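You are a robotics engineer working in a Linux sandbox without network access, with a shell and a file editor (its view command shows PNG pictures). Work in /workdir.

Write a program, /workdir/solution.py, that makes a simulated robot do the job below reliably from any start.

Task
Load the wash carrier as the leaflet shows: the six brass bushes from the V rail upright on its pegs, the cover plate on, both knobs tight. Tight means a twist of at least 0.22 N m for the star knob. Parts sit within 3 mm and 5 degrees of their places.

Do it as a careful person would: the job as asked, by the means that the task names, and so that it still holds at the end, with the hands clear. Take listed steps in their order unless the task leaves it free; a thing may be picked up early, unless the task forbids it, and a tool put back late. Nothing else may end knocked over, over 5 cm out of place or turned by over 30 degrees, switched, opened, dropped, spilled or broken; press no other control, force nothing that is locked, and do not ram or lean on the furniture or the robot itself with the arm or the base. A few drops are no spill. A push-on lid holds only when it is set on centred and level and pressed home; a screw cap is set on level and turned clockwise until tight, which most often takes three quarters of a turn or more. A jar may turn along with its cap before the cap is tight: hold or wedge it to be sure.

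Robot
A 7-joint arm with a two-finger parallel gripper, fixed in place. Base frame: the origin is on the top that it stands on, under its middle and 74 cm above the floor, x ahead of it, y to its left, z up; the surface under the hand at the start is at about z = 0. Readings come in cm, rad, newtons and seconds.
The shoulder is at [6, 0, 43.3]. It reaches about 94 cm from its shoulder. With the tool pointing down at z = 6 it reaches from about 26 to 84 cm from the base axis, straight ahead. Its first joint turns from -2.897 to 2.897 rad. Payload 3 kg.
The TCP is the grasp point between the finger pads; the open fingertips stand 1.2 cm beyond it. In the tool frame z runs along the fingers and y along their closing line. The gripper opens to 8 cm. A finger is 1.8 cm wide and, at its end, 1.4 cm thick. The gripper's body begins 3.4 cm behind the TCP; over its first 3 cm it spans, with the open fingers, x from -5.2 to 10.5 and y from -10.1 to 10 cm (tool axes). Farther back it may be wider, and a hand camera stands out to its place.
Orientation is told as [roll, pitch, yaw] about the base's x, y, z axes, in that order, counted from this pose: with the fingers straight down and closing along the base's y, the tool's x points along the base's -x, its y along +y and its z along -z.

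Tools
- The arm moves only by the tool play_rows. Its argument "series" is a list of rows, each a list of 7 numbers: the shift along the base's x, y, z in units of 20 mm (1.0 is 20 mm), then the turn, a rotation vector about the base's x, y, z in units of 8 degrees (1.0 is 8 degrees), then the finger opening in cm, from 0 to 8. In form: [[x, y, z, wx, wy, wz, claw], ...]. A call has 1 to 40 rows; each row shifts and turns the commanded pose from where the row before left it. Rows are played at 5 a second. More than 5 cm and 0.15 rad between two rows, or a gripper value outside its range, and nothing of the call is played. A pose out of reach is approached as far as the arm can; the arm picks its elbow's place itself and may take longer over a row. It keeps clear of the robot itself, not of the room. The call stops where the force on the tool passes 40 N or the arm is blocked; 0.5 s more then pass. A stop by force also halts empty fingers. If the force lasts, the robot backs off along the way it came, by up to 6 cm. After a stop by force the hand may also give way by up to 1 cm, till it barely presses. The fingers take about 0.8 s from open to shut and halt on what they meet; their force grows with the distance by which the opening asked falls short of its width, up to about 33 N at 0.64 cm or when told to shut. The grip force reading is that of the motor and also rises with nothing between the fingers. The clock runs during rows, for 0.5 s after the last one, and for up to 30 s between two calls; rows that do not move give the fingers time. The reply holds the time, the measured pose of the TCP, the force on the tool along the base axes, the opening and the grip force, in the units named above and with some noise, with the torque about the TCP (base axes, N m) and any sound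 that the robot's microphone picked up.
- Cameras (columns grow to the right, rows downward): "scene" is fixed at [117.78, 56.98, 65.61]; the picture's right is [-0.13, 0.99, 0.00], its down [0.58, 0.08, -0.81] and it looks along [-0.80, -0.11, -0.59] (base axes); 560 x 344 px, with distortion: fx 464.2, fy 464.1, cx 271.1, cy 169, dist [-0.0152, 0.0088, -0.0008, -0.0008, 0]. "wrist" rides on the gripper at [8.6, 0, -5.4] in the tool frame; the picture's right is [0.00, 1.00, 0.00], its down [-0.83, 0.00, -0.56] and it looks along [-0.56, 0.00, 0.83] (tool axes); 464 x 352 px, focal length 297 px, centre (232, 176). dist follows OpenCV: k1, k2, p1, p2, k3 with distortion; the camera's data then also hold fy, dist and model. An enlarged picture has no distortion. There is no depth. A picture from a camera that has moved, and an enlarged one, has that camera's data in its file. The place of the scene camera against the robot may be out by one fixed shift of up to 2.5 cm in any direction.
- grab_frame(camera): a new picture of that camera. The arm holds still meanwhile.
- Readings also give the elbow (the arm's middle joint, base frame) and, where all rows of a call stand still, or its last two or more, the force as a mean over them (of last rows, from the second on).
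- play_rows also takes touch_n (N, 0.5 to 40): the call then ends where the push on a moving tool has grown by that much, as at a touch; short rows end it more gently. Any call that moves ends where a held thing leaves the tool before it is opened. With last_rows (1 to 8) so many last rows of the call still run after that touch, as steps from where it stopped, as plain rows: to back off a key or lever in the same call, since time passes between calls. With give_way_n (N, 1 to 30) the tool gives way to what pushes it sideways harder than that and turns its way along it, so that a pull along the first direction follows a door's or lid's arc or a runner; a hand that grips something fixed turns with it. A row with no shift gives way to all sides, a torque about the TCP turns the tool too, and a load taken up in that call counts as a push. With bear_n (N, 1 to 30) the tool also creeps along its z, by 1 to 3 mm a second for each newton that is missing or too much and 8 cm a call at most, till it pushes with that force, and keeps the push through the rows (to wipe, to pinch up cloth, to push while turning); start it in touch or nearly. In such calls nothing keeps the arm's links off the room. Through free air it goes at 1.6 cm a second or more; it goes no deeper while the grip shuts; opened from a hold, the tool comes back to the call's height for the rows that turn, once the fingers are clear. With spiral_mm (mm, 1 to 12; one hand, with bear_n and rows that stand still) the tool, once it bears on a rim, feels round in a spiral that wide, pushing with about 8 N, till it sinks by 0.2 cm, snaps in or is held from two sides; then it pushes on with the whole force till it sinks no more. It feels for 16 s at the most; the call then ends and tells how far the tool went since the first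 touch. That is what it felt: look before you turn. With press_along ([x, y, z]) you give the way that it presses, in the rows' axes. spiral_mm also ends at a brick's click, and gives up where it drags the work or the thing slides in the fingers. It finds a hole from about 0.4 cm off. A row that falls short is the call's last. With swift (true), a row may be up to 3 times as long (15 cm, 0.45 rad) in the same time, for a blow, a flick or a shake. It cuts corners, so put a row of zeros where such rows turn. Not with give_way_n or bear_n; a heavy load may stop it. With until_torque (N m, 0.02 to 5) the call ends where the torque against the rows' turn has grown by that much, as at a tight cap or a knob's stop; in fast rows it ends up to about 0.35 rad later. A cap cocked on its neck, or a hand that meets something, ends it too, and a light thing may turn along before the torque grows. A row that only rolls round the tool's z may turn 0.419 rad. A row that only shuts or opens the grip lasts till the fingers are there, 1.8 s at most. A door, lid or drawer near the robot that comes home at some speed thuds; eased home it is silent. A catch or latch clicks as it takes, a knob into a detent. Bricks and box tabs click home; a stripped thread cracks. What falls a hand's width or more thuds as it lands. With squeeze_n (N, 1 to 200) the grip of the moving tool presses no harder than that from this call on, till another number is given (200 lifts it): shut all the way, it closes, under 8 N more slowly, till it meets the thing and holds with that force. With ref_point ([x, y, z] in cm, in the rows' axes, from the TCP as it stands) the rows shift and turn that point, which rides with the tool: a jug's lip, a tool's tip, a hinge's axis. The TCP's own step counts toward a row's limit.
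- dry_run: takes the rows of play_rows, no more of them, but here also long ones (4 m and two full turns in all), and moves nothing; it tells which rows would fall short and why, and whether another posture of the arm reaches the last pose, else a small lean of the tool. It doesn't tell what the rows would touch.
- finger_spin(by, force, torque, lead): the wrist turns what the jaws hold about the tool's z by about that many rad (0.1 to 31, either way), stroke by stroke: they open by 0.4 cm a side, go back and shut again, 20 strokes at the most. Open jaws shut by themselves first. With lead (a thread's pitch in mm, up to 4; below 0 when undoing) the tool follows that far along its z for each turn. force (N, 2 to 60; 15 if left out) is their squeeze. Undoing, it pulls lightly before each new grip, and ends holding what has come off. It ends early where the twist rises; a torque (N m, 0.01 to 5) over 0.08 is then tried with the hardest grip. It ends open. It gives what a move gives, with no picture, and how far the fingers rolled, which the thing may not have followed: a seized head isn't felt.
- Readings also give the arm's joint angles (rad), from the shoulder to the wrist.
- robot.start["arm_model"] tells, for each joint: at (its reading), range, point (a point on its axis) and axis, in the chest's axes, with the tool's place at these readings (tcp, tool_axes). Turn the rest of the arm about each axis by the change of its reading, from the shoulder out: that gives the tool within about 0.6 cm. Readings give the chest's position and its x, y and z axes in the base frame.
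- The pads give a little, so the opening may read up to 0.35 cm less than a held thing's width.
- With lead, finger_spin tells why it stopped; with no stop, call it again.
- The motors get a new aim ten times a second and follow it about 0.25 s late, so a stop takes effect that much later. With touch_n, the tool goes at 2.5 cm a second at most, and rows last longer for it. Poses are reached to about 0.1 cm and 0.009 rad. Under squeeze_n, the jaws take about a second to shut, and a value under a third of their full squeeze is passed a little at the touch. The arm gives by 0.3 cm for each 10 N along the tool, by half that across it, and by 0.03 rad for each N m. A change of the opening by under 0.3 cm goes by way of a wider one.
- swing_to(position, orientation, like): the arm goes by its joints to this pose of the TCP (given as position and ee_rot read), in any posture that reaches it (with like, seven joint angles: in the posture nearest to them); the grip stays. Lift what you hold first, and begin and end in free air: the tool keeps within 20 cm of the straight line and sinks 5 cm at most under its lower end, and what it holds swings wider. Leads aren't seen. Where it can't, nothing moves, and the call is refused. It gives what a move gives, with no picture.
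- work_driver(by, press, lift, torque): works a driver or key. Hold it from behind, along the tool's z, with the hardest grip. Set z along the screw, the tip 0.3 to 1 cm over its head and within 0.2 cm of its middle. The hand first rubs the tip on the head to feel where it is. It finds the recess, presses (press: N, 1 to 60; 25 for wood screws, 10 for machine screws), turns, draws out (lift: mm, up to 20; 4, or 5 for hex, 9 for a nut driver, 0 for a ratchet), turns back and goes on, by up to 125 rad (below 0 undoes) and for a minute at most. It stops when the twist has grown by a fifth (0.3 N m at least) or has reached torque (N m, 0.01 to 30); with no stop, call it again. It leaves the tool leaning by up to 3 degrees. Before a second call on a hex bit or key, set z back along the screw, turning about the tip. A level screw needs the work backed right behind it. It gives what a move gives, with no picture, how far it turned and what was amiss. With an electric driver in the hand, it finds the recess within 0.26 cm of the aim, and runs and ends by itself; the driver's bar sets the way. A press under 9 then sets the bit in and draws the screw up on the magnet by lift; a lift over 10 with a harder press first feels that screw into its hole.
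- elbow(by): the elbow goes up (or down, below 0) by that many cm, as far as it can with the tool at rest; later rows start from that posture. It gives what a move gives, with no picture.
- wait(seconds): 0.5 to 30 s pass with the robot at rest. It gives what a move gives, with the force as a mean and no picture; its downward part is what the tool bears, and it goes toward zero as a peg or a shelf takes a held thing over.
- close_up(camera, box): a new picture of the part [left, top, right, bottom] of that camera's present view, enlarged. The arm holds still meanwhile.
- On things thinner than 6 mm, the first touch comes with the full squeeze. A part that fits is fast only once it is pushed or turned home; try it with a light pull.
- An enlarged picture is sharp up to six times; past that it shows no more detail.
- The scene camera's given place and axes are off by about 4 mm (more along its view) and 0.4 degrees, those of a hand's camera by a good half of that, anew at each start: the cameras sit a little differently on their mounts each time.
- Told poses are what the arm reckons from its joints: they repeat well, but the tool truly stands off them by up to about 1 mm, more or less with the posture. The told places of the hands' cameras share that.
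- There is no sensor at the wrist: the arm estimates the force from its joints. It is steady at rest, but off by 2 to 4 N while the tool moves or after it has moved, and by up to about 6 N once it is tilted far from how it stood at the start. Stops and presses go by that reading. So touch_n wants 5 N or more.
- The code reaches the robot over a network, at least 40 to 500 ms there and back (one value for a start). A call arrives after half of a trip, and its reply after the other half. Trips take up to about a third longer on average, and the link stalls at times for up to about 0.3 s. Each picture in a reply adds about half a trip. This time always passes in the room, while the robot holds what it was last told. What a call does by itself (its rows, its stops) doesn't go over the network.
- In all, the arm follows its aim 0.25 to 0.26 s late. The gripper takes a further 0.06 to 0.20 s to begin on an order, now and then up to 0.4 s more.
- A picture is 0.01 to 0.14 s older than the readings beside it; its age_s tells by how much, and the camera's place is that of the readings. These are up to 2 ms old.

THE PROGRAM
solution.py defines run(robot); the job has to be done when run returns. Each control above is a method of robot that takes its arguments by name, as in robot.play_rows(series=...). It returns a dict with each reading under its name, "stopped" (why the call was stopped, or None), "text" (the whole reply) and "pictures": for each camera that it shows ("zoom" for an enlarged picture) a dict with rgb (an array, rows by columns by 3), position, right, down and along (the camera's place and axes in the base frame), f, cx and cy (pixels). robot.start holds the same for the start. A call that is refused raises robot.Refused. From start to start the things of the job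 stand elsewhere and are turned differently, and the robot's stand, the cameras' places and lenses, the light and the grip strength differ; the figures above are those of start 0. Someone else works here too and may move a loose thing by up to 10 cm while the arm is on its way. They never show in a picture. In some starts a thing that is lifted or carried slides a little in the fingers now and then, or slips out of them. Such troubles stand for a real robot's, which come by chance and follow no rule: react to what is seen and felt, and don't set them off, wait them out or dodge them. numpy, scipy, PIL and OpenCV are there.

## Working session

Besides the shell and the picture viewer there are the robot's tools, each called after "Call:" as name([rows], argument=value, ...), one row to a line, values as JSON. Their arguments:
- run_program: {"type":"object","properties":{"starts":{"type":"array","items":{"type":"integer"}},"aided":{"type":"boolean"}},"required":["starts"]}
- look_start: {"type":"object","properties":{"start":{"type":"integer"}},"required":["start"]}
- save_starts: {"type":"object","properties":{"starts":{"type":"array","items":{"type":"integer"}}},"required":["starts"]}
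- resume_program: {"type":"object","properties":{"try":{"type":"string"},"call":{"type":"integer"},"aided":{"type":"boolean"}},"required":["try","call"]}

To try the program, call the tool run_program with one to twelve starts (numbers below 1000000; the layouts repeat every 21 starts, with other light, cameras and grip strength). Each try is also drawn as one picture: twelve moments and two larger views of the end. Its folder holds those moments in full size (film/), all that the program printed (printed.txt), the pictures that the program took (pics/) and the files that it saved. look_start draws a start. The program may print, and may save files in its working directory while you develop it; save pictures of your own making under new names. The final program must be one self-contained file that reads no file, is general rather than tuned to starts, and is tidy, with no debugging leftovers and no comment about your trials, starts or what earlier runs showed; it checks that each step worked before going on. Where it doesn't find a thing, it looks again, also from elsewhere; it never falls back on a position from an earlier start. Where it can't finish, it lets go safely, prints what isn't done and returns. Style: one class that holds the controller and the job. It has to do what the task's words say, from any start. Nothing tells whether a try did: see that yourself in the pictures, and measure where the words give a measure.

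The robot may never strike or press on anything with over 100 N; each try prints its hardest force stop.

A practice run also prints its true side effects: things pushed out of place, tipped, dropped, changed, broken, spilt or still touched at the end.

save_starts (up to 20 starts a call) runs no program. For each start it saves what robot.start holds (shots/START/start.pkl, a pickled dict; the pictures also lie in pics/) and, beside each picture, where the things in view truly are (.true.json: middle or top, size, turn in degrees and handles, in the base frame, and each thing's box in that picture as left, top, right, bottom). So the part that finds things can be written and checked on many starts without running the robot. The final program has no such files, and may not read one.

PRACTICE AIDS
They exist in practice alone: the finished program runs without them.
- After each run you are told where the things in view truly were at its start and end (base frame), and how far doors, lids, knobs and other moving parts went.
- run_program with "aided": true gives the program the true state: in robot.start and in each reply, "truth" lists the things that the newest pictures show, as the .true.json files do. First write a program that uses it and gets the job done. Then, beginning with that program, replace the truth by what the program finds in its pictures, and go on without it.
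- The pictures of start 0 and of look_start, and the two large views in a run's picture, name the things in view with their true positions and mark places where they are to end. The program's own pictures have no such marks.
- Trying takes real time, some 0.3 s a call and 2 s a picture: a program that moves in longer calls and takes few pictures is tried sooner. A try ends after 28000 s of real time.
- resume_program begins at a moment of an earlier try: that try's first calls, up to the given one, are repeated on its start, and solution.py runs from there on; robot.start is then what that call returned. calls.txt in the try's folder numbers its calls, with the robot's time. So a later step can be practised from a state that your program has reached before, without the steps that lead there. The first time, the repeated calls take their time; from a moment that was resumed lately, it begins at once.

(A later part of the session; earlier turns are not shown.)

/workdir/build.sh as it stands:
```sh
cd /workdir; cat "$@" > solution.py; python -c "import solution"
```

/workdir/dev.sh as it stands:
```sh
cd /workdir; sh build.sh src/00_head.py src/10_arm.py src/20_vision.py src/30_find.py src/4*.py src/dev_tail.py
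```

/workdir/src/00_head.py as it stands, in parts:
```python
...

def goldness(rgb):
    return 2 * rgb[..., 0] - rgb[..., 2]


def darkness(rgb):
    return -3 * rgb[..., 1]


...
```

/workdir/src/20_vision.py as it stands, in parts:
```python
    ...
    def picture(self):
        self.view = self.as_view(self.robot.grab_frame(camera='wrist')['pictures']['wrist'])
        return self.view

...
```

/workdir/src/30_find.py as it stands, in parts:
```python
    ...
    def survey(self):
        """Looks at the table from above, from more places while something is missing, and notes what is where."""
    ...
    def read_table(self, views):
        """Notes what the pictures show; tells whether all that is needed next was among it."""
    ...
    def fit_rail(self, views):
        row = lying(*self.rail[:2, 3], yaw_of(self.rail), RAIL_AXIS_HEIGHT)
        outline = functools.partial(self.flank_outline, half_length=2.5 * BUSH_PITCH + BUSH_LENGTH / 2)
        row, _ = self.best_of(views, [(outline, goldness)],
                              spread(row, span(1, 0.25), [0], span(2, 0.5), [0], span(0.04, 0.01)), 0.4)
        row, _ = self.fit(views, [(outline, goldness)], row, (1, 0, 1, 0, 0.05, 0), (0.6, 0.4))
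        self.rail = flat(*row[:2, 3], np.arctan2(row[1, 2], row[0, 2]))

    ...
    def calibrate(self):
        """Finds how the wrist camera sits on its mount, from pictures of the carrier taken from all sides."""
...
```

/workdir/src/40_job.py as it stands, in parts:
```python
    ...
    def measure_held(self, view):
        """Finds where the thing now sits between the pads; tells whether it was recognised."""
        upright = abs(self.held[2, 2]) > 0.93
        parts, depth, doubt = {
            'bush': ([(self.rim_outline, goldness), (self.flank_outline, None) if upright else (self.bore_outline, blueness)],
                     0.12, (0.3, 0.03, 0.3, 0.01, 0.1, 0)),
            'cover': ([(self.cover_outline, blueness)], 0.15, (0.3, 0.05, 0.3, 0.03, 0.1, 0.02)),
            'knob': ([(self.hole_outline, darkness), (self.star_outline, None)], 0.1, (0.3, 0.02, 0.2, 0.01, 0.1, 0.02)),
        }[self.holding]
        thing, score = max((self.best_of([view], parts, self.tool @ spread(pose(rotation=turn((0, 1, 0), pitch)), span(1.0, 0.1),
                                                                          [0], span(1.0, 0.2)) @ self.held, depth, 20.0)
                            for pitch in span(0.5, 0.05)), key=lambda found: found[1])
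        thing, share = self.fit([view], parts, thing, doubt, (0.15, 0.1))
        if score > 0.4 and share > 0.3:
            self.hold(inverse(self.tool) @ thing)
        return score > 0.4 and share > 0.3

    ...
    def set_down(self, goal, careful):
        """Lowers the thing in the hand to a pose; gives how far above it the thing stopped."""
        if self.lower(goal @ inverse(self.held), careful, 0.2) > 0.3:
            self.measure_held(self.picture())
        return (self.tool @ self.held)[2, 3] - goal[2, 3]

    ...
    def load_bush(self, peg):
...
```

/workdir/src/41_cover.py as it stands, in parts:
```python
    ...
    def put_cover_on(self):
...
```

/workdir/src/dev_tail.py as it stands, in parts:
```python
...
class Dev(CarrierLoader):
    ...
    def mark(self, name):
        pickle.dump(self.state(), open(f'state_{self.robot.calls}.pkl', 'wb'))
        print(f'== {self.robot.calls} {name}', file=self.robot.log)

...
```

```bash
cd /workdir && cat src/41_cover.py src/42_knob.py src/dev_tail.py dev_main.py off.py lg.py tmp/b.py
```

```text
    # ------------------------------------------------------------------ the cover

    def put_cover_on(self):
        for _ in range(4):
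            self.locate_cover()
            plans = self.plans(self.cover_options(), OPENING['cover'], ('handle',))
            if plans:
                break
            self.drag_cover()
        self.need(plans, 'the cover is out of reach')
        self.check_bushes(self.heading(plans[0]['poses'][-1]))
        self.seat_cover(self.fetch_cover(plans))

    def locate_cover(self):
        """Corrects the cover's pose from close by."""
        outward = np.arctan2(*(self.cover[:2, 3] - self.shoulder[:2])[::-1])
        view = self.look_from(place(self.cover, (0, 0, COVER_THICKNESS)), 33, outward + np.pi + span(np.pi, np.pi / 4)[1:],
                              np.array([10, 25, 40]) * DEG)
        self.need(view, 'the cover can not be looked at')
        cover, share = self.fit_cover([view], self.cover, self.cover[2, 3] > 0.5)
        self.need(share > 0.55, 'the cover is not where it was')
        self.cover = cover

    @staticmethod
    def handle_grasps(rolls=(0,)):
        """Tool poses on the cover's handle, in the cover's axes, each with a cost."""
        return [(tool_pose((0, 0, HANDLE_MIDDLE + 0.012 * abs(roll)), side, lean * DEG, roll * DEG) @ pose((0, 0, -0.3)),
                 0.02 * abs(lean) + 0.08 * abs(roll))
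                for side in (0, np.pi) for lean in (0, 12, -12, 24, -24, -34) for roll in rolls]

    def cover_options(self):
        """Ways to grip the cover and to carry it, level, onto the studs."""
        options = []
        for (grasp, cost), side in itertools.product(self.handle_grasps(), (0, np.pi)):
            start, end = self.cover @ grasp, self.carrier @ flat(0, 0, side, COVER_SEAT) @ grasp
            options.append({'cost': cost + 0.2 * apart(start, end)[1], 'side': side, 'grasp': grasp,
                            'poses': [shifted(start, UP * 6), start, shifted(start, UP * (COVER_SEAT + 6 - self.cover[2, 3])),
                                      shifted(end, UP * 6), end]})
        return [option for option in options if self.stretch(option['poses'][1]) < LONGEST_STRETCH]

    def nearer_place(self):
        """The pose to which the cover can be slid so that the arm can lift it level."""
        inward = unit((self.shoulder - self.cover[:3, 3]) * (1, 1, 0))
        places = spread(self.cover, span(10, 1), span(10, 1), [0], [0], [0], span(0.45, 0.15))
        shifts = places[:, :3, 3] - self.cover[:3, 3]
        places = places[shifts @ inward > 0.5 * np.linalg.norm(shifts, axis=1)]
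        stretch = np.min([self.stretch(places @ grasp) for grasp, cost in self.handle_grasps() if cost < 0.6], 0)
        costs = (3 * np.maximum(stretch - LONGEST_STRETCH + 1.2, 0)
                 + np.array([apart(self.cover, one) for one in places]) @ (0.1, 1.5))
        solids = self.solids(('table', 'plate', 'handle'))
        ways = np.array([[between(self.cover, one, share) for share in (0.3, 0.65, 1)] for one in places])
        room = self.room(ways.reshape(-1, 4, 4), SURFACE['cover'], solids).reshape(-1, 3).min(1)
        costs += 1.5 * np.maximum(1.5 - room, 0) + 99 * (room < 0.4)
        self.need(costs.min() < 99, 'there is no room to slide the cover nearer')
        return places[costs.argmin()]

    def reach_handle(self, plans):
        """Lowers the open fingers round the cover's handle by one of the plans; gives that plan."""
        self.open_to(OPENING['cover'])
        plan = self.go(plans)
        self.need(plan, 'the cover is out of reach')
        cover, share = self.fit_cover([self.picture()], self.cover, self.cover[2, 3] > 0.5, (0.5, 0.3, 0.2))
        self.need(share > 0.5, 'the cover is not where it was')
        self.cover = cover
        self.need(self.lower(cover @ plan['grasp'], 2.5) < 0.4, 'the fingers met something beside the handle')
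        return plan

    def drag_cover(self):
        """Slides the cover nearer, with the hand rolled outward for reach and a grip too light to tip it."""
        nearer = self.nearer_place()
        for share in (1.0, 0.5, 0.25):
            goal = between(self.cover, nearer, share)
            plans = self.plans([{'cost': cost, 'grasp': grasp,
                                 'poses': [shifted(self.cover @ grasp, UP * 6), self.cover @ grasp, goal @ grasp]}
                                for grasp, cost in self.handle_grasps(range(-30, 31, 6))], OPENING['cover'], ('handle',))
            if plans:
                break
        plan = self.reach_handle(plans)
        self.grip(0, squeeze_n=12)
        self.move(goal @ plan['grasp'], speed=2.5, spin=0.15, touch_n=25)
        self.cover = level(self.tool @ inverse(plan['grasp']))
        self.grip(OPENING['cover'], squeeze_n=200)
        self.move(shifted(self.tool, UP * 7))

    def check_bushes(self, heading):
        """Looks from above, with the hand at a heading, where exactly the carrier is and whether it is fully loaded."""
        view = self.look_from(place(self.carrier, (0, 0, CARRIER_TOP)), 31, heading + np.array([0, 1, -1, 2]) * np.pi / 2, cost=2.0)
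        self.need(view and self.fit_carrier([view]), 'the carrier is not where it was')
        self.filled = [peg for peg in self.filled if self.find_rim(view, self.seat(peg), 0.3) is not None]
        self.need(len(self.filled) == len(PEGS), 'not all bushes sit on their pegs')

    def fetch_cover(self, plans):
        """Brings the cover over the studs; gives the pose in which it is to end."""
        plan = self.reach_handle(plans)
        self.take('cover', self.cover[:3, 3], self.cover[:3, 2])
        self.move(shifted(self.tool, UP * 2), speed=3.0)
        self.need(self.move(*plan['poses'][2:4], speed=9.0), 'the cover could not be carried over the studs')
        return self.carrier @ flat(0, 0, plan['side'], COVER_SEAT)

    def seat_cover(self, seat):
        self.seat_goal = seat

    # ------------------------------------------------------------------ the knobs

    def put_knob_on(self, stud):
        self.pick_knob()
        self.start_knob(stud)

    def recognise_knob(self, view, knob, reach):
        """The pose of an upright knob within some distance of where it is expected, or None."""
        parts = [(self.hole_outline, darkness), (self.star_outline, None)]
        steps = span(reach, 0.12)
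        knob, score = self.best_of([view], parts, spread(knob, steps, steps, [0], [0], [0], np.arange(-3, 3) * 10 * DEG), 0.15, 40.0)
        return self.fit([view], parts, knob, (0.3, 0.3, 0, 0, 0, 0.2), (0.2, 0.1))[0] if score > 0.55 else None

    def pick_knob(self):
        """Checks the next knob from close by and ends with it in the upright hand."""
        self.need(self.knobs, 'a knob is missing')
        self.open_to(OPENING['knob'])
        top = place(self.knobs[0], (0, 0, KNOB_HEIGHT))
        view = (self.look_from(top, 19, slants=np.array([0, 15, 30, 42]) * DEG)
                or self.look_from(top, 28, slants=np.array([0, 15, 30, 42]) * DEG))
        self.need(view, 'the next knob can not be looked at')
        knob = self.recognise_knob(self.close_up(top, 4.5), self.knobs[0], 2.0)
        if knob is None:
            self.false_knobs.append(self.knobs.pop(0)[:3, 3])
        self.need(knob is not None, 'what looked like a knob is none, or has been moved')
        self.knobs[0] = knob
        options = []
        for side, lean in itertools.product(np.arange(6) * np.pi / 3, (0, 15, -15, 28, -30, -42)):
            grasp = tool_pose((0, 0, GRIP_HEIGHT['knob'] - 0.3), side, lean * DEG) @ pose((0, 0, -0.3))
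            options.append({'cost': 0.03 * abs(lean) + 2.0 * (lean != 0), 'grasp': grasp, 'lean': lean,
                            'poses': [shifted(knob @ grasp @ pose((0, 0, -4)), UP * 1.5), knob @ grasp]})
        plan = self.go(self.plans(options, self.opening, ('knob', 'table')))
        self.need(plan, 'the next knob is out of reach')
        found = self.recognise_knob(self.close_up(top, 3.5), knob, 0.6)
        self.need(found is not None, 'the next knob is not where it was')
        self.knobs[0] = flat(*found[:2, 3], yaw_of(knob) + wrap(yaw_of(found) - yaw_of(knob), np.pi / 3))
        self.need(self.move(self.knobs[0] @ plan['grasp'], speed=2.5, touch_n=TOUCH), 'the fingers met something beside the knob')
        self.take('knob', self.knobs[0][:3, 3])
        self.knobs.pop(0)
        self.move(plan['poses'][0])
        if plan['lean']:
            self.stand()
            self.take('knob', self.knobs[0][:3, 3])
            self.knobs.pop(0)
            self.move(shifted(self.tool, UP * 8))

    def stud_tip(self, stud, heading=0.0):
        return flat(*place(self.cover, (*STUDS[stud], 0))[:2], heading, STUD_TOP)

    def start_knob(self, stud):
        plan = self.go(self.plans([{'cost': 0, 'poses': [shifted(self.stud_tip(stud, heading), UP * rise) @ inverse(self.held) for rise in (4, 0)]}
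                                   for heading in np.arange(16) * np.pi / 8], WIDTH['knob'] + 1))
        self.need(plan, 'the stud is out of reach')
        self.measure_held(self.close_up(place(self.tool @ self.held, (0, 0, KNOB_HEIGHT)), 2.5))


import os, pickle, sys, time, traceback
np.set_printoptions(precision=2, suppress=True, linewidth=200)


class Proxy:
    def __init__(self, robot, calls):
        self.r, self.calls, self.start, self.Refused, self.truth = robot, calls, robot.start, robot.Refused, robot.start.get('truth')
        self.log = open('log.txt', 'a', buffering=1)

    def __getattr__(self, name):
        def call(**k):
            self.calls += 1
            f = sys._getframe(1); names = []
            while f and len(names) < 9:
                names.append(f.f_code.co_name); f = f.f_back
            self.who = [n for n in names if n not in ('play', 'move', 'picture', 'go', 'swing', 'as_view', '<lambda>', 'run', 'work', 'attempt', 'do_job')][:2]
            try:
                r = getattr(self.r, name)(**k)
            except self.Refused as e:
                print(self.calls, name, 'REFUSED', e, file=self.log); raise
            if name in ('grab_frame', 'close_up'):
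                self.truth = r.get('truth')
            elif name == 'dry_run':
                if 'fall short' in r['text']: print(self.calls, 'dry', r['text'][:200], file=self.log)
            else:
                opt = {a: b for a, b in k.items() if a not in ('series', 'position', 'orientation', 'like')}
                print(self.calls, '%.0fs' % r['time'], name[:5], '<'.join(self.who), opt or '', 'p', r['position'], 'r', np.array(r['ee_rot']) / DEG, 'f', r['wrist_force'], 'gap', r['finger_gap'], r['grip_force'], r['stopped'] or '',
                      *[l for l in r['text'].split('\n') if l.split(':')[0] not in r and not l.startswith(('joint', 'chest', 'elbow', 'ee_', 'pos')) and l.strip() and len(l) < 400 and 'truth' not in l], file=self.log)
            return r
        return call


class Dev(CarrierLoader):
    def pr(self, *a):
        print('   ', *a, file=self.robot.log)

    def as_view(self, picture):
        v = super().as_view(picture)
        R = self.robot
        with open('log.pkl', 'ab') as f:
            pickle.dump((f"{R.calls} {'<'.join(getattr(R, 'who', []) if 'who' in R.__dict__ else [])}",
                         {**v, 'rgb': picture['rgb'], 'open': v['open'].astype(bool), 'tool': self.tool, 'state': self.state(False)}, R.truth), f)
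        return v

    def state(self, full=True):
        skip = ('robot', 'reply', 'view', 'tool', 'joints', 'gap', 'force', 'stopped') + (() if full else ('mat', 'hand_body'))
        return pickle.loads(pickle.dumps({k: v for k, v in self.__dict__.items() if k not in skip}))

    def mark(self, name):
        pickle.dump(self.state(), open(f'state_{self.robot.calls}.pkl', 'wb'))
        print(f'== {self.robot.calls} {name}', file=self.robot.log)

    def true(self, word, near):
        T = [t for t in self.robot.truth or [] if word in t['name']]
        if T:
            t = min(T, key=lambda t: np.linalg.norm(t['centre'] - near)); return 'true', t['centre'], t['yaw'], t.get('tilt')
        return ()

    def measure_held(self, view):
        before = self.held
        ok = super().measure_held(view); w = self.tool @ self.held
        self.pr('held', self.holding, ok, 'moved', self.held[:3, 3] - before[:3, 3], '%.1f' % (apart(before, self.held)[1] / DEG), 'at', w[:3, 3], '%.1f tilt %.1f' % (yaw_of(w) / DEG, tilt_of(w) / DEG), *self.true(self.holding, w[:3, 3]))
        return ok

    def best_of(self, views, parts, *a, **k):
        r = super().best_of(views, parts, *a, **k)
        if sys._getframe(1).f_code.co_name != '<genexpr>': self.pr('best', sys._getframe(1).f_code.co_name, '%.2f' % r[1])
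        return r

    def fit(self, views, parts, frame, *a, **k):
        r = super().fit(views, parts, frame, *a, **k)
        self.pr('fit', sys._getframe(1).f_code.co_name, '%.2f' % r[1], r[0][:3, 3], '%.2f' % (yaw_of(r[0]) / DEG), 'by', r[0][:3, 3] - frame[:3, 3])
        return r

    def plans(self, options, *a, **k):
        t = time.process_time(); r = super().plans(options, *a, **k)
        self.pr('plans', sys._getframe(1).f_code.co_name, len(options), len(r), '%.1fs' % (time.process_time() - t), *(['cost %.1f room %.1f' % (r[0]['cost'], r[0]['room']), r[0]['posture']] if r else []))
        return r

    def need(self, condition, setback):
        if not condition: self.pr('SETBACK', setback)
        CarrierLoader.need(condition, setback)


for _name in ('survey', 'calibrate', 'load_bush', 'put_cover_on', 'fetch_cover', 'seat_cover', 'put_knob_on', 'start_knob', 'tighten', 'let_go', 'check'):
    def _wrap(name):
        def method(self, *a, **k):
            self.mark(f'{name} {a if all(isinstance(x, int) for x in a) else ""}')
            return getattr(CarrierLoader, name)(self, *a, **k)
        return method
    if hasattr(CarrierLoader, _name): setattr(Dev, _name, _wrap(_name))


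def run(robot):
    proxy = Proxy(robot, 0)
    resumed = robot.start['time'] > 0
    if resumed:
        proxy.start = {**robot.start, 'pictures': robot.grab_frame(camera='wrist')['pictures']}
    m = Dev(proxy)
    if resumed:
        import glob
        best = None
        for calls in glob.glob('/workdir/runs/*/calls.txt'):
            for line in open(calls):
                n, t = line.split()[:2]
                f = os.path.dirname(calls) + f'/state_{n}.pkl'
                if abs(float(t) - robot.start['time']) < 0.06 and os.path.exists(f):
                    s = pickle.load(open(f, 'rb'))
                    if np.allclose(s['model_angles'], m.model_angles, atol=1e-6) or np.allclose(s['camera_on_tool'], m.camera_on_tool, atol=0.05):
                        if os.path.dirname(calls).split('/')[-1] in open('/workdir/resume.txt').read().split(): best = f, s, int(n)
        print('state', best[0]); m.__dict__.update(best[1]); proxy.calls = best[2] + 1
    try:
        exec(open('/workdir/dev_main.py').read(), globals(), {'m': m, 'resumed': resumed})
    except Exception:
        traceback.print_exc(file=sys.stdout, limit=-3)
views = m.survey(); m.calibrate(); m.fit_rail(views); m.read_table(views)
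for peg in range(6): m.load_bush(peg)
m.put_cover_on()
seat = m.seat_goal
m.measure_held(m.picture())
h = m.set_down(seat, 3.0)
m.picture()
print('cover too high', h, m.force)
m.mark('end')
import sys; sys.path.insert(0,'/workdir')
import solution as S, fake, numpy as np, lg, cv2, time
from solution import *
np.set_printoptions(precision=2,suppress=True,linewidth=200)
def fresh(i):
    f=fake.Fake(i%21 if i%21<20 else 0,S); m=S.CarrierLoader(f); f.m=m; return m
def old(v,m):
    return {'rgb':v['rgb']*m.gain,'told':v['told'],'focal':float(np.ravel(v['focal'])[0]),'centre':v['centre'],'open':v['open'].astype(np.float32),'tool':v.get('tool')}
def xyw(f): return None if f is None else np.array([*f[:3,3],yaw_of(f)/DEG])
def draw(m,v,parts,frame,im=None,col=(255,0,0)):
    im=np.clip(v['rgb'],0,255).astype(np.uint8).copy() if im is None else im
    for o in parts:
        e=o(place(inverse(frame),m.eye(v)[:3,3]))
        for p in m.project(v,place(frame,e[:,:3])): cv2.circle(im,tuple(np.clip(p*8,-9999,99999).round().astype(int)),7,col,-1,cv2.LINE_AA,3)
    return im
def top(m,spots=()):
    im=np.zeros((*CHART.shape[:2],3),np.uint8); im[m.mat]=(40,120,60)
    im[distance_to(m.solids(('table','clutter')),CHART+UP*0.3)<0]=(200,200,200)
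    if m.clutter: im[distance_to(m.clutter,CHART+UP*0.3)<0]=(200,80,0)
    for k in m.knobs: im[np.linalg.norm(CHART-k[:3,3],axis=2)<2]=(255,0,255)
    for k in m.bushes: im[np.linalg.norm((CHART-k[:3,3])[...,:2],axis=2)<2]=(255,200,0)
    for s,c in spots: im[np.linalg.norm(CHART[...,:2]-s,axis=2)<0.8]=(0,255,255)
    return im
def views(run):
    return lg.load(run)
def restore(run,entry):
    n,v,T=entry; m=fresh(int(run.split('start')[1])); m.__dict__.update(v['state']); m.tool=v['tool']
    v={**v,'rgb':v['rgb']*m.gain,'open':v['open'].astype(np.float32)}; m.view=v
    return m,v
import pickle,numpy as np,cv2
def load(run):
    out=[]
    with open(f'/workdir/runs/{run}/log.pkl','rb') as f:
        while True:
            try: n,v,T=pickle.load(f)
            except EOFError: return out
            v['rgb']=v['rgb'].astype(np.float32); out.append((n,v,T))
def save(f,ims,cols=2,scale=1):
    ims=[cv2.resize(np.clip(i,0,255).astype(np.uint8),None,fx=scale,fy=scale,interpolation=cv2.INTER_AREA if scale<1 else cv2.INTER_CUBIC) for i in ims]
    ims=[np.dstack([i]*3) if i.ndim==2 else i for i in ims]
    h=max(i.shape[0] for i in ims);w=max(i.shape[1] for i in ims)
    M=np.zeros((h*((len(ims)+cols-1)//cols),w*min(cols,len(ims)),3),np.uint8)
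    for k,i in enumerate(ims): M[(k//cols)*h:(k//cols)*h+i.shape[0],(k%cols)*w:(k%cols)*w+i.shape[1]]=i
    cv2.imwrite(f,M[...,::-1])
import sys; sys.path.insert(0,'.'); sys.path.insert(0,'tmp')
from c import *
def inhand(m,v,tool,held,parts,shift,swing,depth=0.12):
    best=max((m.best_of([v],parts,tool@spread(pose(rotation=turn((0,1,0),p)),span(shift,0.1),[0],span(shift,0.2))@held,depth,20.0) for p in span(swing,0.05)),key=lambda f:f[1])
    f,sh=m.fit([v],parts,best[0],(0.3,0.03,0.3,0.01,0.1,0),(0.15,0.1))
    return f,best[1],sh
for s in (1,15,0,19):
    m,L=prep(s); print(s)
    ims=[];k=0
    for n,v,T in L:
        if n not in('pre','above','stood','over','done'): continue
        v=old(v,m); tool=v['tool']; B=[t for t in T if 'bush' in t['name']]
        tr=min(B,key=lambda t:np.linalg.norm(np.array(t['centre'])-tool[:3,3]))
        t0=time.time(); rim=(m.rim_outline,goldness)
        if n=='pre':
            b=min(m.bushes,key=lambda b:np.linalg.norm(b[:3,3]-tool[:3,3]))
            if place(inverse(b),m.eye(v)[:3,3])[2]<0: b=b@pose(rotation=turn((0,1,0),np.pi))
            parts=[(m.rim_outline,None),(m.flank_outline,goldness)]
            g,sc=m.best_of([v],parts,spread(b,span(0.4,0.1),[0],span(1.5,0.1)),0.15)
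            f,sh=m.fit([v],parts,g,(0.3,0.05,1,0,0,0),(0.2,0.15))
            nominal=inverse(shifted(tool,-UP*9))@f; z=nominal[:3,2]*(1,0,1); z=unit(z); nominal=pose(nominal[:3,3]*(1,0,1),np.c_[np.cross((0,1,0),z),(0,1,0),z])
        elif n=='above':
            parts=[rim,(m.bore_outline,blueness)]
            f,sc,sh=inhand(m,v,tool,nominal,parts,0.8,0.5)
        elif n=='over':
            parts=[rim,(m.flank_outline,None)]
            f,sc,sh=inhand(m,v,tool,pose((0,0,3.35-1.2),TOOL_DOWN),parts,0.8,0.2)
        else:
            g=pose(tool[:3,3]); g[2,3]=3.35 if n=='stood' else 4.75; parts=[rim]
            g,sc=m.best_of([v],parts,spread(g,span(1.2,0.1),span(1.2,0.1)),0.2)
            f,sh=m.fit([v],parts,g,(0.5,0.5,0.03,0,0,0),(0.2,0.15))
        print('  %-5s'%n,'sc %.2f sh %.2f'%(sc,sh),'tilt %.1f'%(tilt_of(f)/DEG),tr.get('tilt'),'err',f[:3,3]-tr['centre'],'%.2fs'%(time.time()-t0))
        if n=="above": ims.append(draw(m,v,[p[0] for p in parts],f))
        k+=1
    lg.save(f'tmp/m{s}.png',ims,3,1)
```

```bash
cd /workdir && python - <<'E'
import re
p='src/00_head.py'; s=open(p).read()
s=s.replace('''def goldness(rgb):
    return 2 * rgb[..., 0] - rgb[..., 2]
''','''def goldness(rgb):
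    return 1.5 * rgb[..., 0] - rgb[..., 2]


def shine(rgb):
    return 2 * rgb[..., 0] - rgb[..., 2]
''')
open(p,'w').write(s)
for p in ('src/30_find.py','src/40_job.py'):
    s=open(p).read()
    s=s.replace('(self.rim_outline, goldness)','(self.rim_outline, shine)')
    open(p,'w').write(s)
E
sed -i 's/rim=(m.rim_outline,goldness)/rim=(m.rim_outline,shine)/' tmp/b.py; sh dev.sh; python tmp/b.py 2>&1 | tail -80; ls runs; tail -30 runs/013_start1/log.txt
```

```text
1
  pre   sc 0.74 sh 0.76 tilt 90.0 90 err [ 0.07 -0.02  0.12] 0.02s
  above sc 0.67 sh 0.72 tilt 0.8 1 err [0.08 0.06 0.04] 0.12s
  stood sc 0.94 sh 0.75 tilt 0.0 0 err [-0.    0.09  0.11] 0.02s
  over  sc 0.58 sh 0.78 tilt 0.2 0 err [0.1  0.06 0.15] 0.07s
  done  sc 0.96 sh 0.78 tilt 0.0 0 err [ 0.14  0.05 -0.03] 0.02s
  pre   sc 0.74 sh 0.79 tilt 90.0 90 err [0.11 0.06 0.1 ] 0.02s
  above sc 0.68 sh 0.74 tilt 0.1 0 err [ 0.03  0.04 -0.03] 0.12s
  stood sc 1.00 sh 0.80 tilt 0.0 0 err [0.1  0.07 0.1 ] 0.02s
  over  sc 0.57 sh 0.85 tilt 0.7 0 err [0.08 0.07 0.16] 0.07s
  done  sc 0.98 sh 0.83 tilt 0.0 0 err [ 0.03  0.06 -0.02] 0.02s
  pre   sc 0.76 sh 0.72 tilt 90.0 90 err [0.04 0.05 0.07] 0.02s
  above sc 0.64 sh 0.73 tilt 0.6 1 err [ 0.05  0.04 -0.  ] 0.12s
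  stood sc 1.00 sh 0.82 tilt 0.0 0 err [0.08 0.13 0.09] 0.02s
  over  sc 0.61 sh 0.82 tilt 0.1 0 err [ 0.08 -0.03  0.15] 0.07s
  done  sc 0.97 sh 0.85 tilt 0.0 0 err [ 0.04  0.03 -0.03] 0.02s
  pre   sc 0.79 sh 0.70 tilt 90.0 90 err [0.06 0.02 0.1 ] 0.03s
  above sc 0.67 sh 0.76 tilt 0.1 0 err [ 0.08  0.09 -0.02] 0.14s
  stood sc 1.00 sh 0.78 tilt 0.0 0 err [-0.02  0.02  0.15] 0.02s
  over  sc 0.58 sh 0.87 tilt 0.7 0 err [0.08 0.02 0.08] 0.08s
  done  sc 0.99 sh 0.79 tilt 0.0 0 err [ 0.05 -0.   -0.03] 0.02s
  pre   sc 0.77 sh 0.77 tilt 90.0 90 err [ 0.08 -0.02  0.07] 0.02s
  above sc 0.68 sh 0.74 tilt 0.7 1 err [ 0.08  0.11 -0.07] 0.12s
  stood sc 0.96 sh 0.75 tilt 0.0 0 err [0.1  0.1  0.07] 0.02s
  over  sc 0.67 sh 0.84 tilt 0.7 0 err [ 0.06 -0.04  0.13] 0.07s
  done  sc 0.94 sh 0.85 tilt 0.0 0 err [0.07 0.01 0.  ] 0.02s
  pre   sc 0.79 sh 0.58 tilt 90.0 90 err [0.13 0.05 0.11] 0.03s
  above sc 0.62 sh 0.70 tilt 0.4 0 err [ 0.07  0.05 -0.03] 0.12s
  stood sc 1.00 sh 0.84 tilt 0.0 0 err [0.08 0.04 0.1 ] 0.02s
  over  sc 0.58 sh 0.86 tilt 0.9 0 err [0.13 0.02 0.06] 0.07s
  done  sc 0.95 sh 0.82 tilt 0.0 0 err [ 0.11 -0.02  0.01] 0.02s
15
  pre   sc 0.67 sh 0.81 tilt 90.0 90 err [0.05 0.01 0.11] 0.04s
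  above sc 0.61 sh 0.76 tilt 1.1 1 err [ 0.11 -0.02  0.  ] 0.18s
  stood sc 0.92 sh 0.78 tilt 0.0 0 err [ 0.07 -0.04  0.14] 0.03s
  over  sc 0.62 sh 0.88 tilt 0.6 0 err [0.03 0.04 0.12] 0.11s
  done  sc 0.97 sh 0.79 tilt 0.0 0 err [0.02 0.06 0.07] 0.02s
  pre   sc 0.70 sh 0.82 tilt 90.0 90 err [ 0.04 -0.03  0.14] 0.03s
  above sc 0.51 sh 0.47 tilt 0.5 0 err [-0.   -0.06 -0.05] 0.19s
  stood sc 1.00 sh 0.89 tilt 0.0 0 err [0.01 0.05 0.16] 0.03s
  over  sc 0.59 sh 0.86 tilt 0.9 0 err [0.05 0.02 0.12] 0.11s
  done  sc 1.00 sh 0.85 tilt 0.0 0 err [ 0.04  0.   -0.04] 0.02s
  pre   sc 0.71 sh 0.83 tilt 90.0 90 err [0.03 0.   0.15] 0.04s
  above sc 0.83 sh 0.63 tilt 22.0 22 err [ 0.03 -0.02  0.14] 0.19s
  stood sc 0.15 sh 0.26 tilt 0.0 0 err [ 1.46 -4.51 -0.06] 0.03s
  over  sc 0.20 sh 0.17 tilt 18.2 0 err [ 8.38 -1.24 11.07] 0.10s
  done  sc 0.15 sh 0.07 tilt 0.0 0 err [ 8.19 -1.12 -0.06] 0.03s
  pre   sc 0.67 sh 0.80 tilt 90.0 90 err [0.   0.   0.13] 0.03s
  above sc 0.71 sh 0.62 tilt 16.4 17 err [-0.05  0.01 -0.1 ] 0.19s
  stood sc 0.19 sh 0.11 tilt 0.0 90 err [ 1.19 -3.04  0.65] 0.03s
  over  sc 0.15 sh 0.00 tilt 11.5 0 err [-1.41 -8.66 10.11] 0.10s
  done  sc 0.07 sh 0.00 tilt 0.0 0 err [-2.34 -9.57 -0.05] 0.02s
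  pre   sc 0.70 sh 0.75 tilt 90.0 90 err [ 0.03 -0.03  0.13] 0.03s
  above sc 0.54 sh 0.74 tilt 0.7 1 err [-0.   -0.07  0.07] 0.19s
  stood sc 0.18 sh 0.20 tilt 0.0 83 err [ 0.13  3.44 -0.19] 0.03s
  over  sc 0.20 sh 0.15 tilt 19.7 0 err [-1.15 -8.78  9.99] 0.11s
  done  sc 0.09 sh 0.06 tilt 0.0 0 err [-1.16 -9.17 -0.05] 0.03s
  pre   sc 0.71 sh 0.66 tilt 90.0 90 err [ 0.04 -0.07  0.12] 0.04s
  above sc 0.68 sh 0.62 tilt 22.0 23 err [ 0.03  0.01 -0.02] 0.19s
  stood sc 0.09 sh 0.00 tilt 0.0 28 err [-0.38 -0.75 -3.95] 0.01s
  over  sc 0.31 sh 0.19 tilt 3.8 0 err [ 6.96 -9.87 10.31] 0.12s
  done  sc 0.12 sh 0.06 tilt 0.0 0 err [ 6.88 -9.92 -0.05] 0.03s
0
  pre   sc 0.75 sh 0.82 tilt 90.0 90 err [ 0.08 -0.02  0.05] 0.04s
  above sc 0.62 sh 0.48 tilt 4.2 4 err [0.05 0.05 0.05] 0.20s
  stood sc 0.90 sh 0.80 tilt 0.0 0 err [0.08 0.02 0.03] 0.03s
  over  sc 0.60 sh 0.81 tilt 0.2 1 err [ 0.07 -0.02  0.06] 0.12s
19
  pre   sc 0.70 sh 0.82 tilt 90.0 90 err [ 0.13 -0.02  0.12] 0.04s
  above sc 0.72 sh 0.89 tilt 0.4 0 err [0.1  0.05 0.07] 0.20s
  stood sc 1.00 sh 0.86 tilt 0.0 0 err [0.04 0.02 0.14] 0.03s
  over  sc 0.57 sh 0.88 tilt 29.4 29 err [0.09 0.02 0.03] 0.11s
002_start1
003_start12
004_start12
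005_start12
006_start12
007_start0
007_start1
007_start15
007_start19
008_start0
009_start0
010_start12
010_start15
010_start18
011_start12
011_start15
012_start0
012_start1
012_start14
012_start15
012_start19
012_start7
013_start0
013_start1
013_start11
013_start14
013_start19
013_start4
013_start6
013_start7
168 330s swing stand<load_bush  p [37.26, -39.04, 24.92] r [35.41 -1.09 -9.68] f [0.0, -0.6, -4.7] gap 5.29 23.6 
169 333s swing stand<load_bush  p [31.54, -64.68, 13.37] r [  -0.11   60.1  -157.39] f [0.6, 1.5, -5.7] gap 5.29 23.1 
    fit measure_held 0.80 [ 31.94 -64.48  12.26] -157.29 by [-0.06  0.01  0.24]
    held bush True moved [-0.02 -0.03  0.03] 0.4 at [ 31.94 -64.48  12.26] -157.3 tilt 0.3 true [32.0, -64.5, 12.2] 23.0 0
172 336s play_ lower<set_down  p [31.67, -64.64, 7.04] r [  -0.17   60.1  -157.79] f [0.4, 2.2, -5.4] gap 5.29 23.1 
173 338s play_ lower<set_down {'touch_n': 13.0} p [31.57, -64.74, 4.52] r [  -0.29   59.7  -157.68] f [0.8, 3.7, 4.3] gap 5.29 23.0 
174 340s play_ grip<release  p [31.55, -64.73, 4.52] r [  -0.11   59.7  -157.62] f [0.0, 1.3, 1.2] gap 7.49 0.0 
175 344s play_ stand<load_bush  p [32.05, -64.51, 5.14] r [   0.     -0.23 -157.68] f [1.3, -0.6, -0.6] gap 7.49 0.0 
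    best find_rim 0.98
    fit find_rim 0.82 [ 31.8  -64.65   3.35] -157.50 by [-0.02 -0.07  0.  ]
177 345s play_ load_bush<method {'touch_n': 13.0} p [31.83, -64.62, 5.39] r [   0.     -0.11 -157.91] f [1.3, -1.2, 1.3] gap 7.49 0.1 
178 347s play_ grip<take  p [31.84, -64.61, 5.37] r [   0.     -0.11 -157.91] f [2.0, -0.8, 0.6] gap 5.31 23.1 
179 349s play_ load_bush<method  p [31.78, -64.62, 14.45] r [  -0.17    0.29 -157.79] f [1.5, -1.5, -6.3] gap 5.31 23.1 
    plans set_on_peg 16 12 0.2s cost 0.3 room 2.1 [-0.81  0.51 -0.38  2.14  0.35  0.55  1.74]
180 351s swing set_on_peg<load_bush  p [29.52, -59.07, 20.41] r [  -0.17    0.29 -157.79] f [1.1, -1.1, -6.8] gap 5.31 23.1 
181 352s swing set_on_peg<load_bush  p [26.03, -52.92, 17.76] r [  0.23   0.   177.33] f [1.6, -0.6, -6.5] gap 5.31 22.9 
    fit measure_held 0.78 [ 26.2  -52.94  15.87] 177.33 by [ 0.11 -0.01  0.13]
    held bush True moved [ 0.21  0.01 -0.13] 0.5 at [ 26.2  -52.94  15.87] 177.3 tilt 0.6 true [26.2, -52.9, 15.7] -2.0 0
    fit fit_carrier 0.95 [ 23.4  -43.75   0.  ] -47.59 by [ 0.02 -0.09  0.  ]
184 355s play_ lower<set_down  p [25.86, -53.02, 10.42] r [  0.    -0.8  177.33] f [0.6, -1.3, -4.4] gap 5.31 23.0 
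185 358s play_ lower<set_down {'touch_n': 13.0} p [25.8, -52.95, 6.78] r [  0.    -0.11 177.39] f [2.1, -0.1, -6.6] gap 5.29 22.9 stopped in row 9: the force on the tool changed by as much as was asked; the commanded pose now lies on the row's line, as far along as the tool got
186 359s play_ grip<release  p [25.91, -52.91, 6.78] r [  0.29  -0.52 177.39] f [1.4, -0.4, 0.9] gap 6.59 0.0 
187 361s play_ set_on_peg<load_bush  p [25.88, -52.83, 14.76] r [  0.4   -0.52 177.39] f [0.7, -1.1, -1.4] gap 6.59 0.0 
    best find_rim 0.73
    fit find_rim 0.83 [ 25.99 -52.97   4.75] -47.59 by [-0.1  -0.04  0.  ]
== 188 put_cover_on ()
    plans look_from 24 13 0.1s cost 0.8 room 19.9 [-1.08  1.12  0.02  0.78  0.3   1.28  1.4 ]
189 365s swing look_from<locate_cover  p [48.46, -67.17, 25.16] r [  -0.11   17.19 -147.48] f [1.3, 0.8, 0.8] gap 6.59 0.1 
    fit fit_cover 0.53 [ 49.06 -66.71   0.  ] 127.38 by [-0.08  0.12  0.  ]
    SETBACK the cover is not where it was
```

View /workdir/start0/pics/000_scene.png

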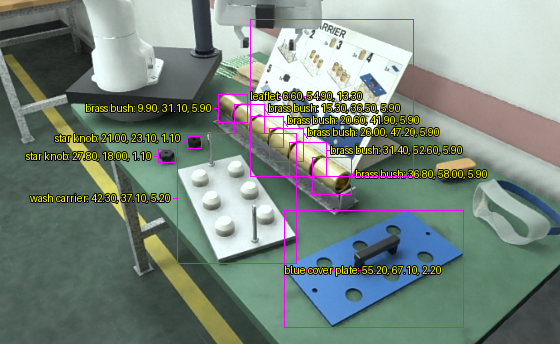

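```bash
cd /workdir && ls runs/013_start1 | head -30; tail -5 runs/013_start1/calls.txt; head -3 runs/013_start1/calls.txt; tail -20 runs/013_start1/printed.txt; for s in 0 6 7 11 14 19; do echo == $s; sed -n '/put_cover_on/,$p' runs/013_start$s/log.txt | cut -c1-200 | head -30; done
```

```text
calls.txt
film
film.png
log.pkl
log.txt
pics
printed.txt
solution.py
state_0.pkl
state_103.pkl
state_131.pkl
state_15.pkl
state_159.pkl
state_188.pkl
state_43.pkl
state_7.pkl
state_73.pkl
186 359.3 s play_rows
187 361.1 s play_rows
188 361.3 s grab_frame
189 364.6 s swing_to
190 364.8 s grab_frame
1 1.4 s play_rows
2 3.0 s swing_to
3 3.2 s grab_frame
Traceback (most recent call last):
  File "solution.py", line 1346, in locate_cover
    self.need(share > 0.55, 'the cover is not where it was')
    ~~~~~~~~~^^^^^^^^^^^^^^^^^^^^^^^^^^^^^^^^^^^^^^^^^^^^^^^
  File "solution.py", line 1565, in need
    CarrierLoader.need(condition, setback)
    ~~~~~~~~~~~~~~~~~~^^^^^^^^^^^^^^^^^^^^
  File "solution.py", line 597, in need
    raise RuntimeError(setback)
RuntimeError: the cover is not where it was
== 0
== 181 put_cover_on ()
    plans look_from 24 9 0.1s cost 0.5 room 21.2 [ 0.96  1.06  0.04  0.93 -0.32  0.96 -2.16]
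182 347s swing look_from<locate_cover  p [54.52, 67.05, 25.25] r [  -0.11   17.48 -171.2 ] f [-1.0, 1.2, 0.5] gap 6.59 0.1 
    fit fit_cover 0.50 [55.28 67.1   0.  ] 128.73 by [-0.09 -0.08  0.  ]
    SETBACK the cover is not where it was
== 6
== 179 put_cover_on ()
    plans look_from 24 6 0.1s cost 1.3 room 22.4 [-0.09  1.02  0.    1.03  0.    0.79 -3.14]
180 348s swing look_from<locate_cover  p [71.56, -9.59, 22.04] r [-2.01 -4.01 17.42] f [-2.2, 0.2, 0.4] gap 6.59 0.0 
181 352s swing look_from<locate_cover  p [89.43, -7.46, 25.3] r [ -0.11  17.48 174.87] f [-2.5, -0.3, 1.3] gap 6.59 0.0 
    fit fit_cover 0.79 [89.91 -7.47  0.  ] 1.31 by [-0.19  0.08  0.  ]
    plans put_cover_on 2 1 0.2s cost 3.4 room 1.3 [-0.46  1.41  0.57  1.   -0.97  0.32 -2.82]
    plans look_from 12 12 0.1s cost 1.1 room 18.8 [-0.24  0.18 -0.    2.49 -0.03  0.26 -3.08]
183 356s swing look_from<check_bushes  p [56.03, -12.49, 24.17] r [ -0.23  12.49 163.92] f [-0.7, -0.6, -0.5] gap 6.59 0.0 
    fit fit_carrier 1.00 [ 55.04 -12.27   0.  ] -16.22 by [-0.12 -0.    0.  ]
    best find_rim 0.95
    fit find_rim 0.93 [47.89 -5.68  4.75] -16.22 by [0.01 0.03 0.  ]
    best find_rim 0.96
    fit find_rim 0.96 [56.19 -8.08  4.75] -16.22 by [0.05 0.03 0.  ]
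    best find_rim 0.98
    fit find_rim 0.84 [ 64.62 -10.53   4.75] -16.22 by [0.03 0.04 0.  ]
    best find_rim 0.84
    fit find_rim 0.91 [ 45.55 -14.04   4.75] -16.22 by [0.   0.05 0.  ]
    best find_rim 0.52
    fit find_rim 0.81 [ 53.91 -16.43   4.75] -16.22 by [-0.12  0.03  0.  ]
    best find_rim 0.95
    fit find_rim 0.55 [ 62.22 -18.81   4.75] -16.22 by [-0.09 -0.06  0.  ]
== 184 fetch_cover 
185 358s play_ grip<open_to  p [56.05, -12.5, 24.15] r [ -0.23  12.43 163.92] f [-0.8, -0.6, -0.2] gap 4.49 0.2 
186 361s swing reach_handle<fetch_cover  p [89.72, -7.45, 9.98] r [   0.11   33.86 -178.42] f [-2.1, 1.1, 0.1] gap 4.49 0.0 
    fit fit_cover 0.49 [90.01 -7.6   0.  ] 0.76 by [ 0.09 -0.13  0.  ]
    SETBACK the cover is not where it was
== 7
== 191 put_cover_on ()
    plans look_from 24 5 0.1s cost 1.3 room 23.5 [ 0.06  1.08  0.    0.92 -0.    0.84 -3.14]
192 341s swing look_from<locate_cover  p [90.55, 4.87, 25.16] r [  -0.11   17.48 -176.7 ] f [-0.1, 0.3, 0.8] gap 6.59 0.2 
    fit fit_cover 0.74 [91.18  5.45  0.  ] 51.06 by [-0.17  0.53  0.  ]
    plans put_cover_on 0 0 0.0s
    plans drag_cover 132 7 0.6s cost 4.4 room 0.9 [ 0.2   1.36 -0.19  0.95  0.57  0.3  -1.27]
194 343s play_ grip<open_to  p [90.55, 4.88, 25.16] r [  -0.11   17.48 -176.7 ] f [-0.1, 0.7, 0.1] gap 4.5 0.1 
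195 346s swing reach_handle<drag_cover  p [91.0, 5.39, 10.25] r [-26.13 -22.    61.42] f [1.9, -0.5, -0.2] gap 4.5 0.1 
    fit fit_cover 0.45 [91.38  5.73  0.  ] 50.97 by [0.2  0.28 0.  ]
    SETBACK the cover is not where it was
== 11
== 190 put_cover_on ()
    plans look_from 24 7 0.1s cost 0.6 room 23.5 [-0.85  1.01  0.09  1.05 -0.11  0.78 -3.1 ]
191 310s swing look_from<locate_cover  p [64.8, -59.28, 25.16] r [ -0.23  17.48 134.7 ] f [0.2, 0.9, -0.6] gap 6.6 0.0 
    fit fit_cover 0.47 [ 65.3  -59.78   0.  ] 59.98 by [-0.02  0.08  0.  ]
    SETBACK the cover is not where it was
== 14
== 188 put_cover_on ()
    plans look_from 24 6 0.1s cost 0.6 room 23.4 [ 0.03  1.03  0.1   1.02 -0.11  0.79 -3.1 ]
189 334s swing look_from<locate_cover  p [89.55, 7.2, 25.11] r [   0.34   17.3  -174.98] f [-0.4, -0.1, -0.1] gap 6.58 0.1 
    fit fit_cover 0.75 [90.23  7.26  0.  ] 126.18 by [-0.13  0.03  0.  ]
    plans put_cover_on 0 0 0.0s
    plans drag_cover 132 9 0.7s cost 3.6 room 1.0 [ 0.14  1.32 -0.09  0.96  0.23  0.41 -2.21]
191 336s play_ grip<open_to  p [89.55, 7.18, 25.13] r [   0.23   17.3  -175.1 ] f [-0.5, -0.3, -0.1] gap 4.5 0.1 
192 339s swing reach_handle<drag_cover  p [90.11, 7.25, 10.3] r [-24.52  10.83 121.12] f [-0.3, 1.1, 1.2] gap 4.5 0.1 
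    fit fit_cover 0.55 [90.28  7.39  0.  ] 126.19 by [0.05 0.13 0.  ]
195 341s play_ lower<reach_handle  p [90.1, 7.34, 6.65] r [-24.41  10.89 121.24] f [-0.7, 0.9, 0.6] gap 4.5 0.0 
196 343s play_ lower<reach_handle {'touch_n': 13.0} p [90.15, 7.38, 4.34] r [-24.41  10.89 121.3 ] f [-1.3, 1.2, 1.6] gap 4.5 0.1 
197 346s play_ grip<drag_cover {'squeeze_n': 12} p [90.21, 7.42, 4.27] r [-24.29  11.   121.3 ] f [-0.8, 1.2, 1.6] gap 2.26 12.1 
198 351s play_ drag_cover<put_cover_on {'touch_n': 25} p [84.95, -2.7, 4.43] r [-24.29  11.   121.3 ] f [0.2, 2.1, 1.9] gap 2.26 12.3 
199 353s play_ grip<drag_cover {'squeeze_n': 200} p [84.95, -2.72, 4.31] r [-24.81  10.77 121.18] f [-1.0, -0.4, 1.5] gap 4.47 0.1 
200 355s play_ drag_cover<put_cover_on  p [84.86, -2.71, 11.3] r [-24.81  10.77 121.18] f [-1.0, 1.0, -0.7] gap 4.47 0.1 
    plans look_from 24 14 0.1s cost 0.2 room 19.8 [ 0.1   0.86 -0.13  1.31 -0.18  0.79 -2.18]
201 357s swing look_from<locate_cover  p [84.51, -2.07, 25.18] r [  0.    17.48 132.81] f [-0.5, 0.6, 1.6] gap 4.47 0.0 
    fit fit_cover 0.84 [85.26 -2.52  0.  ] 125.60 by [0.19 0.17 0.  ]
    plans put_cover_on 10 8 0.3s cost 1.1 room 1.9 [-0.03  1.18  0.06  1.12 -0.65  0.69 -1.73]
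    plans look_from 12 12 0.1s cost 0.6 room 14.8 [ 0.03  0.45 -0.07  1.94 -0.01  1.23 -0.09]
203 361s swing look_from<check_bushes  p [57.78, -2.57, 23.53] r [-0.29 27.33  3.04] f [-1.1, -0.6, 1.4] gap 4.47 0.1 
    fit fit_carrier 1.00 [52.72 -2.96  0.  ] 3.04 by [ 0.02 -0.1   0.  ]
    best find_rim 1.00
    fit find_rim 0.72 [43.9   0.8   4.75] 3.04 by [ 0.09 -0.08  0.  ]
    best find_rim 1.00
    fit find_rim 0.86 [52.47  1.28  4.75] 3.04 by [-0.03  0.14  0.  ]
    best find_rim 0.97
    fit find_rim 0.96 [61.21  1.82  4.75] 3.04 by [0.12 0.02 0.  ]
    best find_rim 0.94
    fit find_rim 0.61 [44.33 -7.74  4.75] 3.04 by [0.06 0.07 0.  ]
== 19
== 185 put_cover_on ()
    plans look_from 24 7 0.1s cost 0.7 room 23.5 [-0.06  1.01  0.14  1.06 -0.16  0.77 -3.07]
186 350s swing look_from<locate_cover  p [89.35, 2.26, 25.14] r [   0.17   17.53 -178.42] f [-0.3, -1.7, 1.8] gap 6.6 0.1 
    fit fit_cover 0.69 [89.91  2.15  0.  ] 156.48 by [-0.2  -0.06  0.  ]
    plans put_cover_on 2 1 0.1s cost 2.2 room 1.3 [-0.05  1.3   0.11  1.   -0.86  0.41 -2.05]
    plans look_from 12 12 0.1s cost 0.8 room 14.8 [ 0.06  0.25 -0.02  2.26 -0.14  1.1  -0.18]
188 356s swing look_from<check_bushes  p [49.72, -0.33, 23.64] r [ 0.11 27.44 17.7 ] f [1.8, 0.3, 0.9] gap 6.6 0.0 
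    fit fit_carrier 1.00 [44.99 -1.76  0.  ] 17.84 by [0.02 0.08 0.  ]
    best find_rim 0.68
    fit find_rim 0.72 [35.4  -0.36  4.75] 17.84 by [-0.08 -0.06  0.  ]
    best find_rim 1.00
    fit find_rim 0.92 [43.73  2.37  4.75] 17.84 by [-0.04  0.    0.  ]
    best find_rim 0.96
    fit find_rim 1.00 [51.96  5.    4.75] 17.84 by [ 0. -0.  0.]
    best find_rim 0.51
    fit find_rim 0.71 [38.12 -8.63  4.75] 17.84 by [-0.03 -0.05  0.  ]
    best find_rim 0.79
    fit find_rim 0.79 [46.37 -5.92  4.75] 17.84 by [-0.06 -0.    0.  ]
    best find_rim 0.97
    fit find_rim 0.95 [54.56 -3.27  4.75] 17.84 by [ 0.06 -0.06  0.  ]
== 189 fetch_cover 
190 358s play_ grip<open_to  p [49.73, -0.33, 23.63] r [ 0.17 27.39 17.82] f [1.8, 0.4, 1.1] gap 4.5 0.0 
191 361s swing reach_handle<fetch_cover  p [89.72, 2.26, 9.96] r [  0.11  33.98 156.47] f [-1.0, -1.9, 2.7] gap 4.5 0.0 
    fit fit_cover 0.36 [89.91  2.17  0.  ] 156.81 by [0.   0.01 0.  ]
    SETBACK the cover is not where it was
```

```bash
cd /workdir && echo "013_start0 013_start1 013_start6 013_start7 013_start11 013_start14 013_start19" > resume.txt && cat > dev_main.py <<'E'
if not resumed:
    views = m.survey(); m.calibrate(); m.fit_rail(views); m.read_table(views)
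    for peg in range(6): m.load_bush(peg)
m.put_cover_on()
seat = m.seat_goal
m.measure_held(m.picture())
h = m.set_down(seat, 3.0)
m.picture()
print('cover too high', h, m.force)
m.mark('end')
E
sh dev.sh
```

```text
(no output)
```

Call:
resume_program(try="013_start1", call=188, aided=true)

```text
start 1: the program ran to its end; ended at 400 s after 19 calls; force stops 0; side effects: wc cover is still touched; picture: runs/014_start1/film.png
truly, at the start (base frame, cm): wash carrier middle [23.4, -43.7, 5.2], turned -48.0 degrees; brass bush middle [24.0, -17.0, 5.9], turned 45.0 degrees; brass bush middle [29.4, -22.3, 5.9], turned 45.0 degrees; brass bush middle [34.8, -27.7, 5.9], turned 45.0 degrees; brass bush middle [40.2, -33.1, 5.9], turned 45.0 degrees; brass bush middle [45.5, -38.5, 5.9], turned 45.0 degrees; brass bush middle [50.9, -43.8, 5.9], turned 45.0 degrees; blue cover plate middle [49.0, -66.7, 2.2], turned -53.0 degrees; star knob middle [27.2, -11.6, 1.1], turned 55.0 degrees; star knob middle [9.6, -21.7, 1.1], turned -121.0 degrees
truly, at the end (base frame, cm): wash carrier middle [23.4, -43.7, 5.2], turned -48.0 degrees; brass bush middle [26.0, -53.0, 4.8], turned -3.0 degrees; brass bush middle [20.2, -46.5, 4.8], turned -2.0 degrees; brass bush middle [32.3, -47.3, 4.8], turned 87.0 degrees; brass bush middle [26.5, -40.9, 4.8], turned -3.0 degrees; brass bush middle [20.9, -34.5, 4.8], turned -3.0 degrees; blue cover plate middle [23.3, -43.6, 10.9], turned 132.0 degrees; star knob middle [27.2, -11.6, 1.1], turned 55.0 degrees; leaflet middle [53.0, -15.6, 13.3], turned -39.0 degrees
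state /workdir/runs/013_start1/state_188.pkl
cover too high 0.5711429279074984 [ 1.8 -2.5 -3.3]
```

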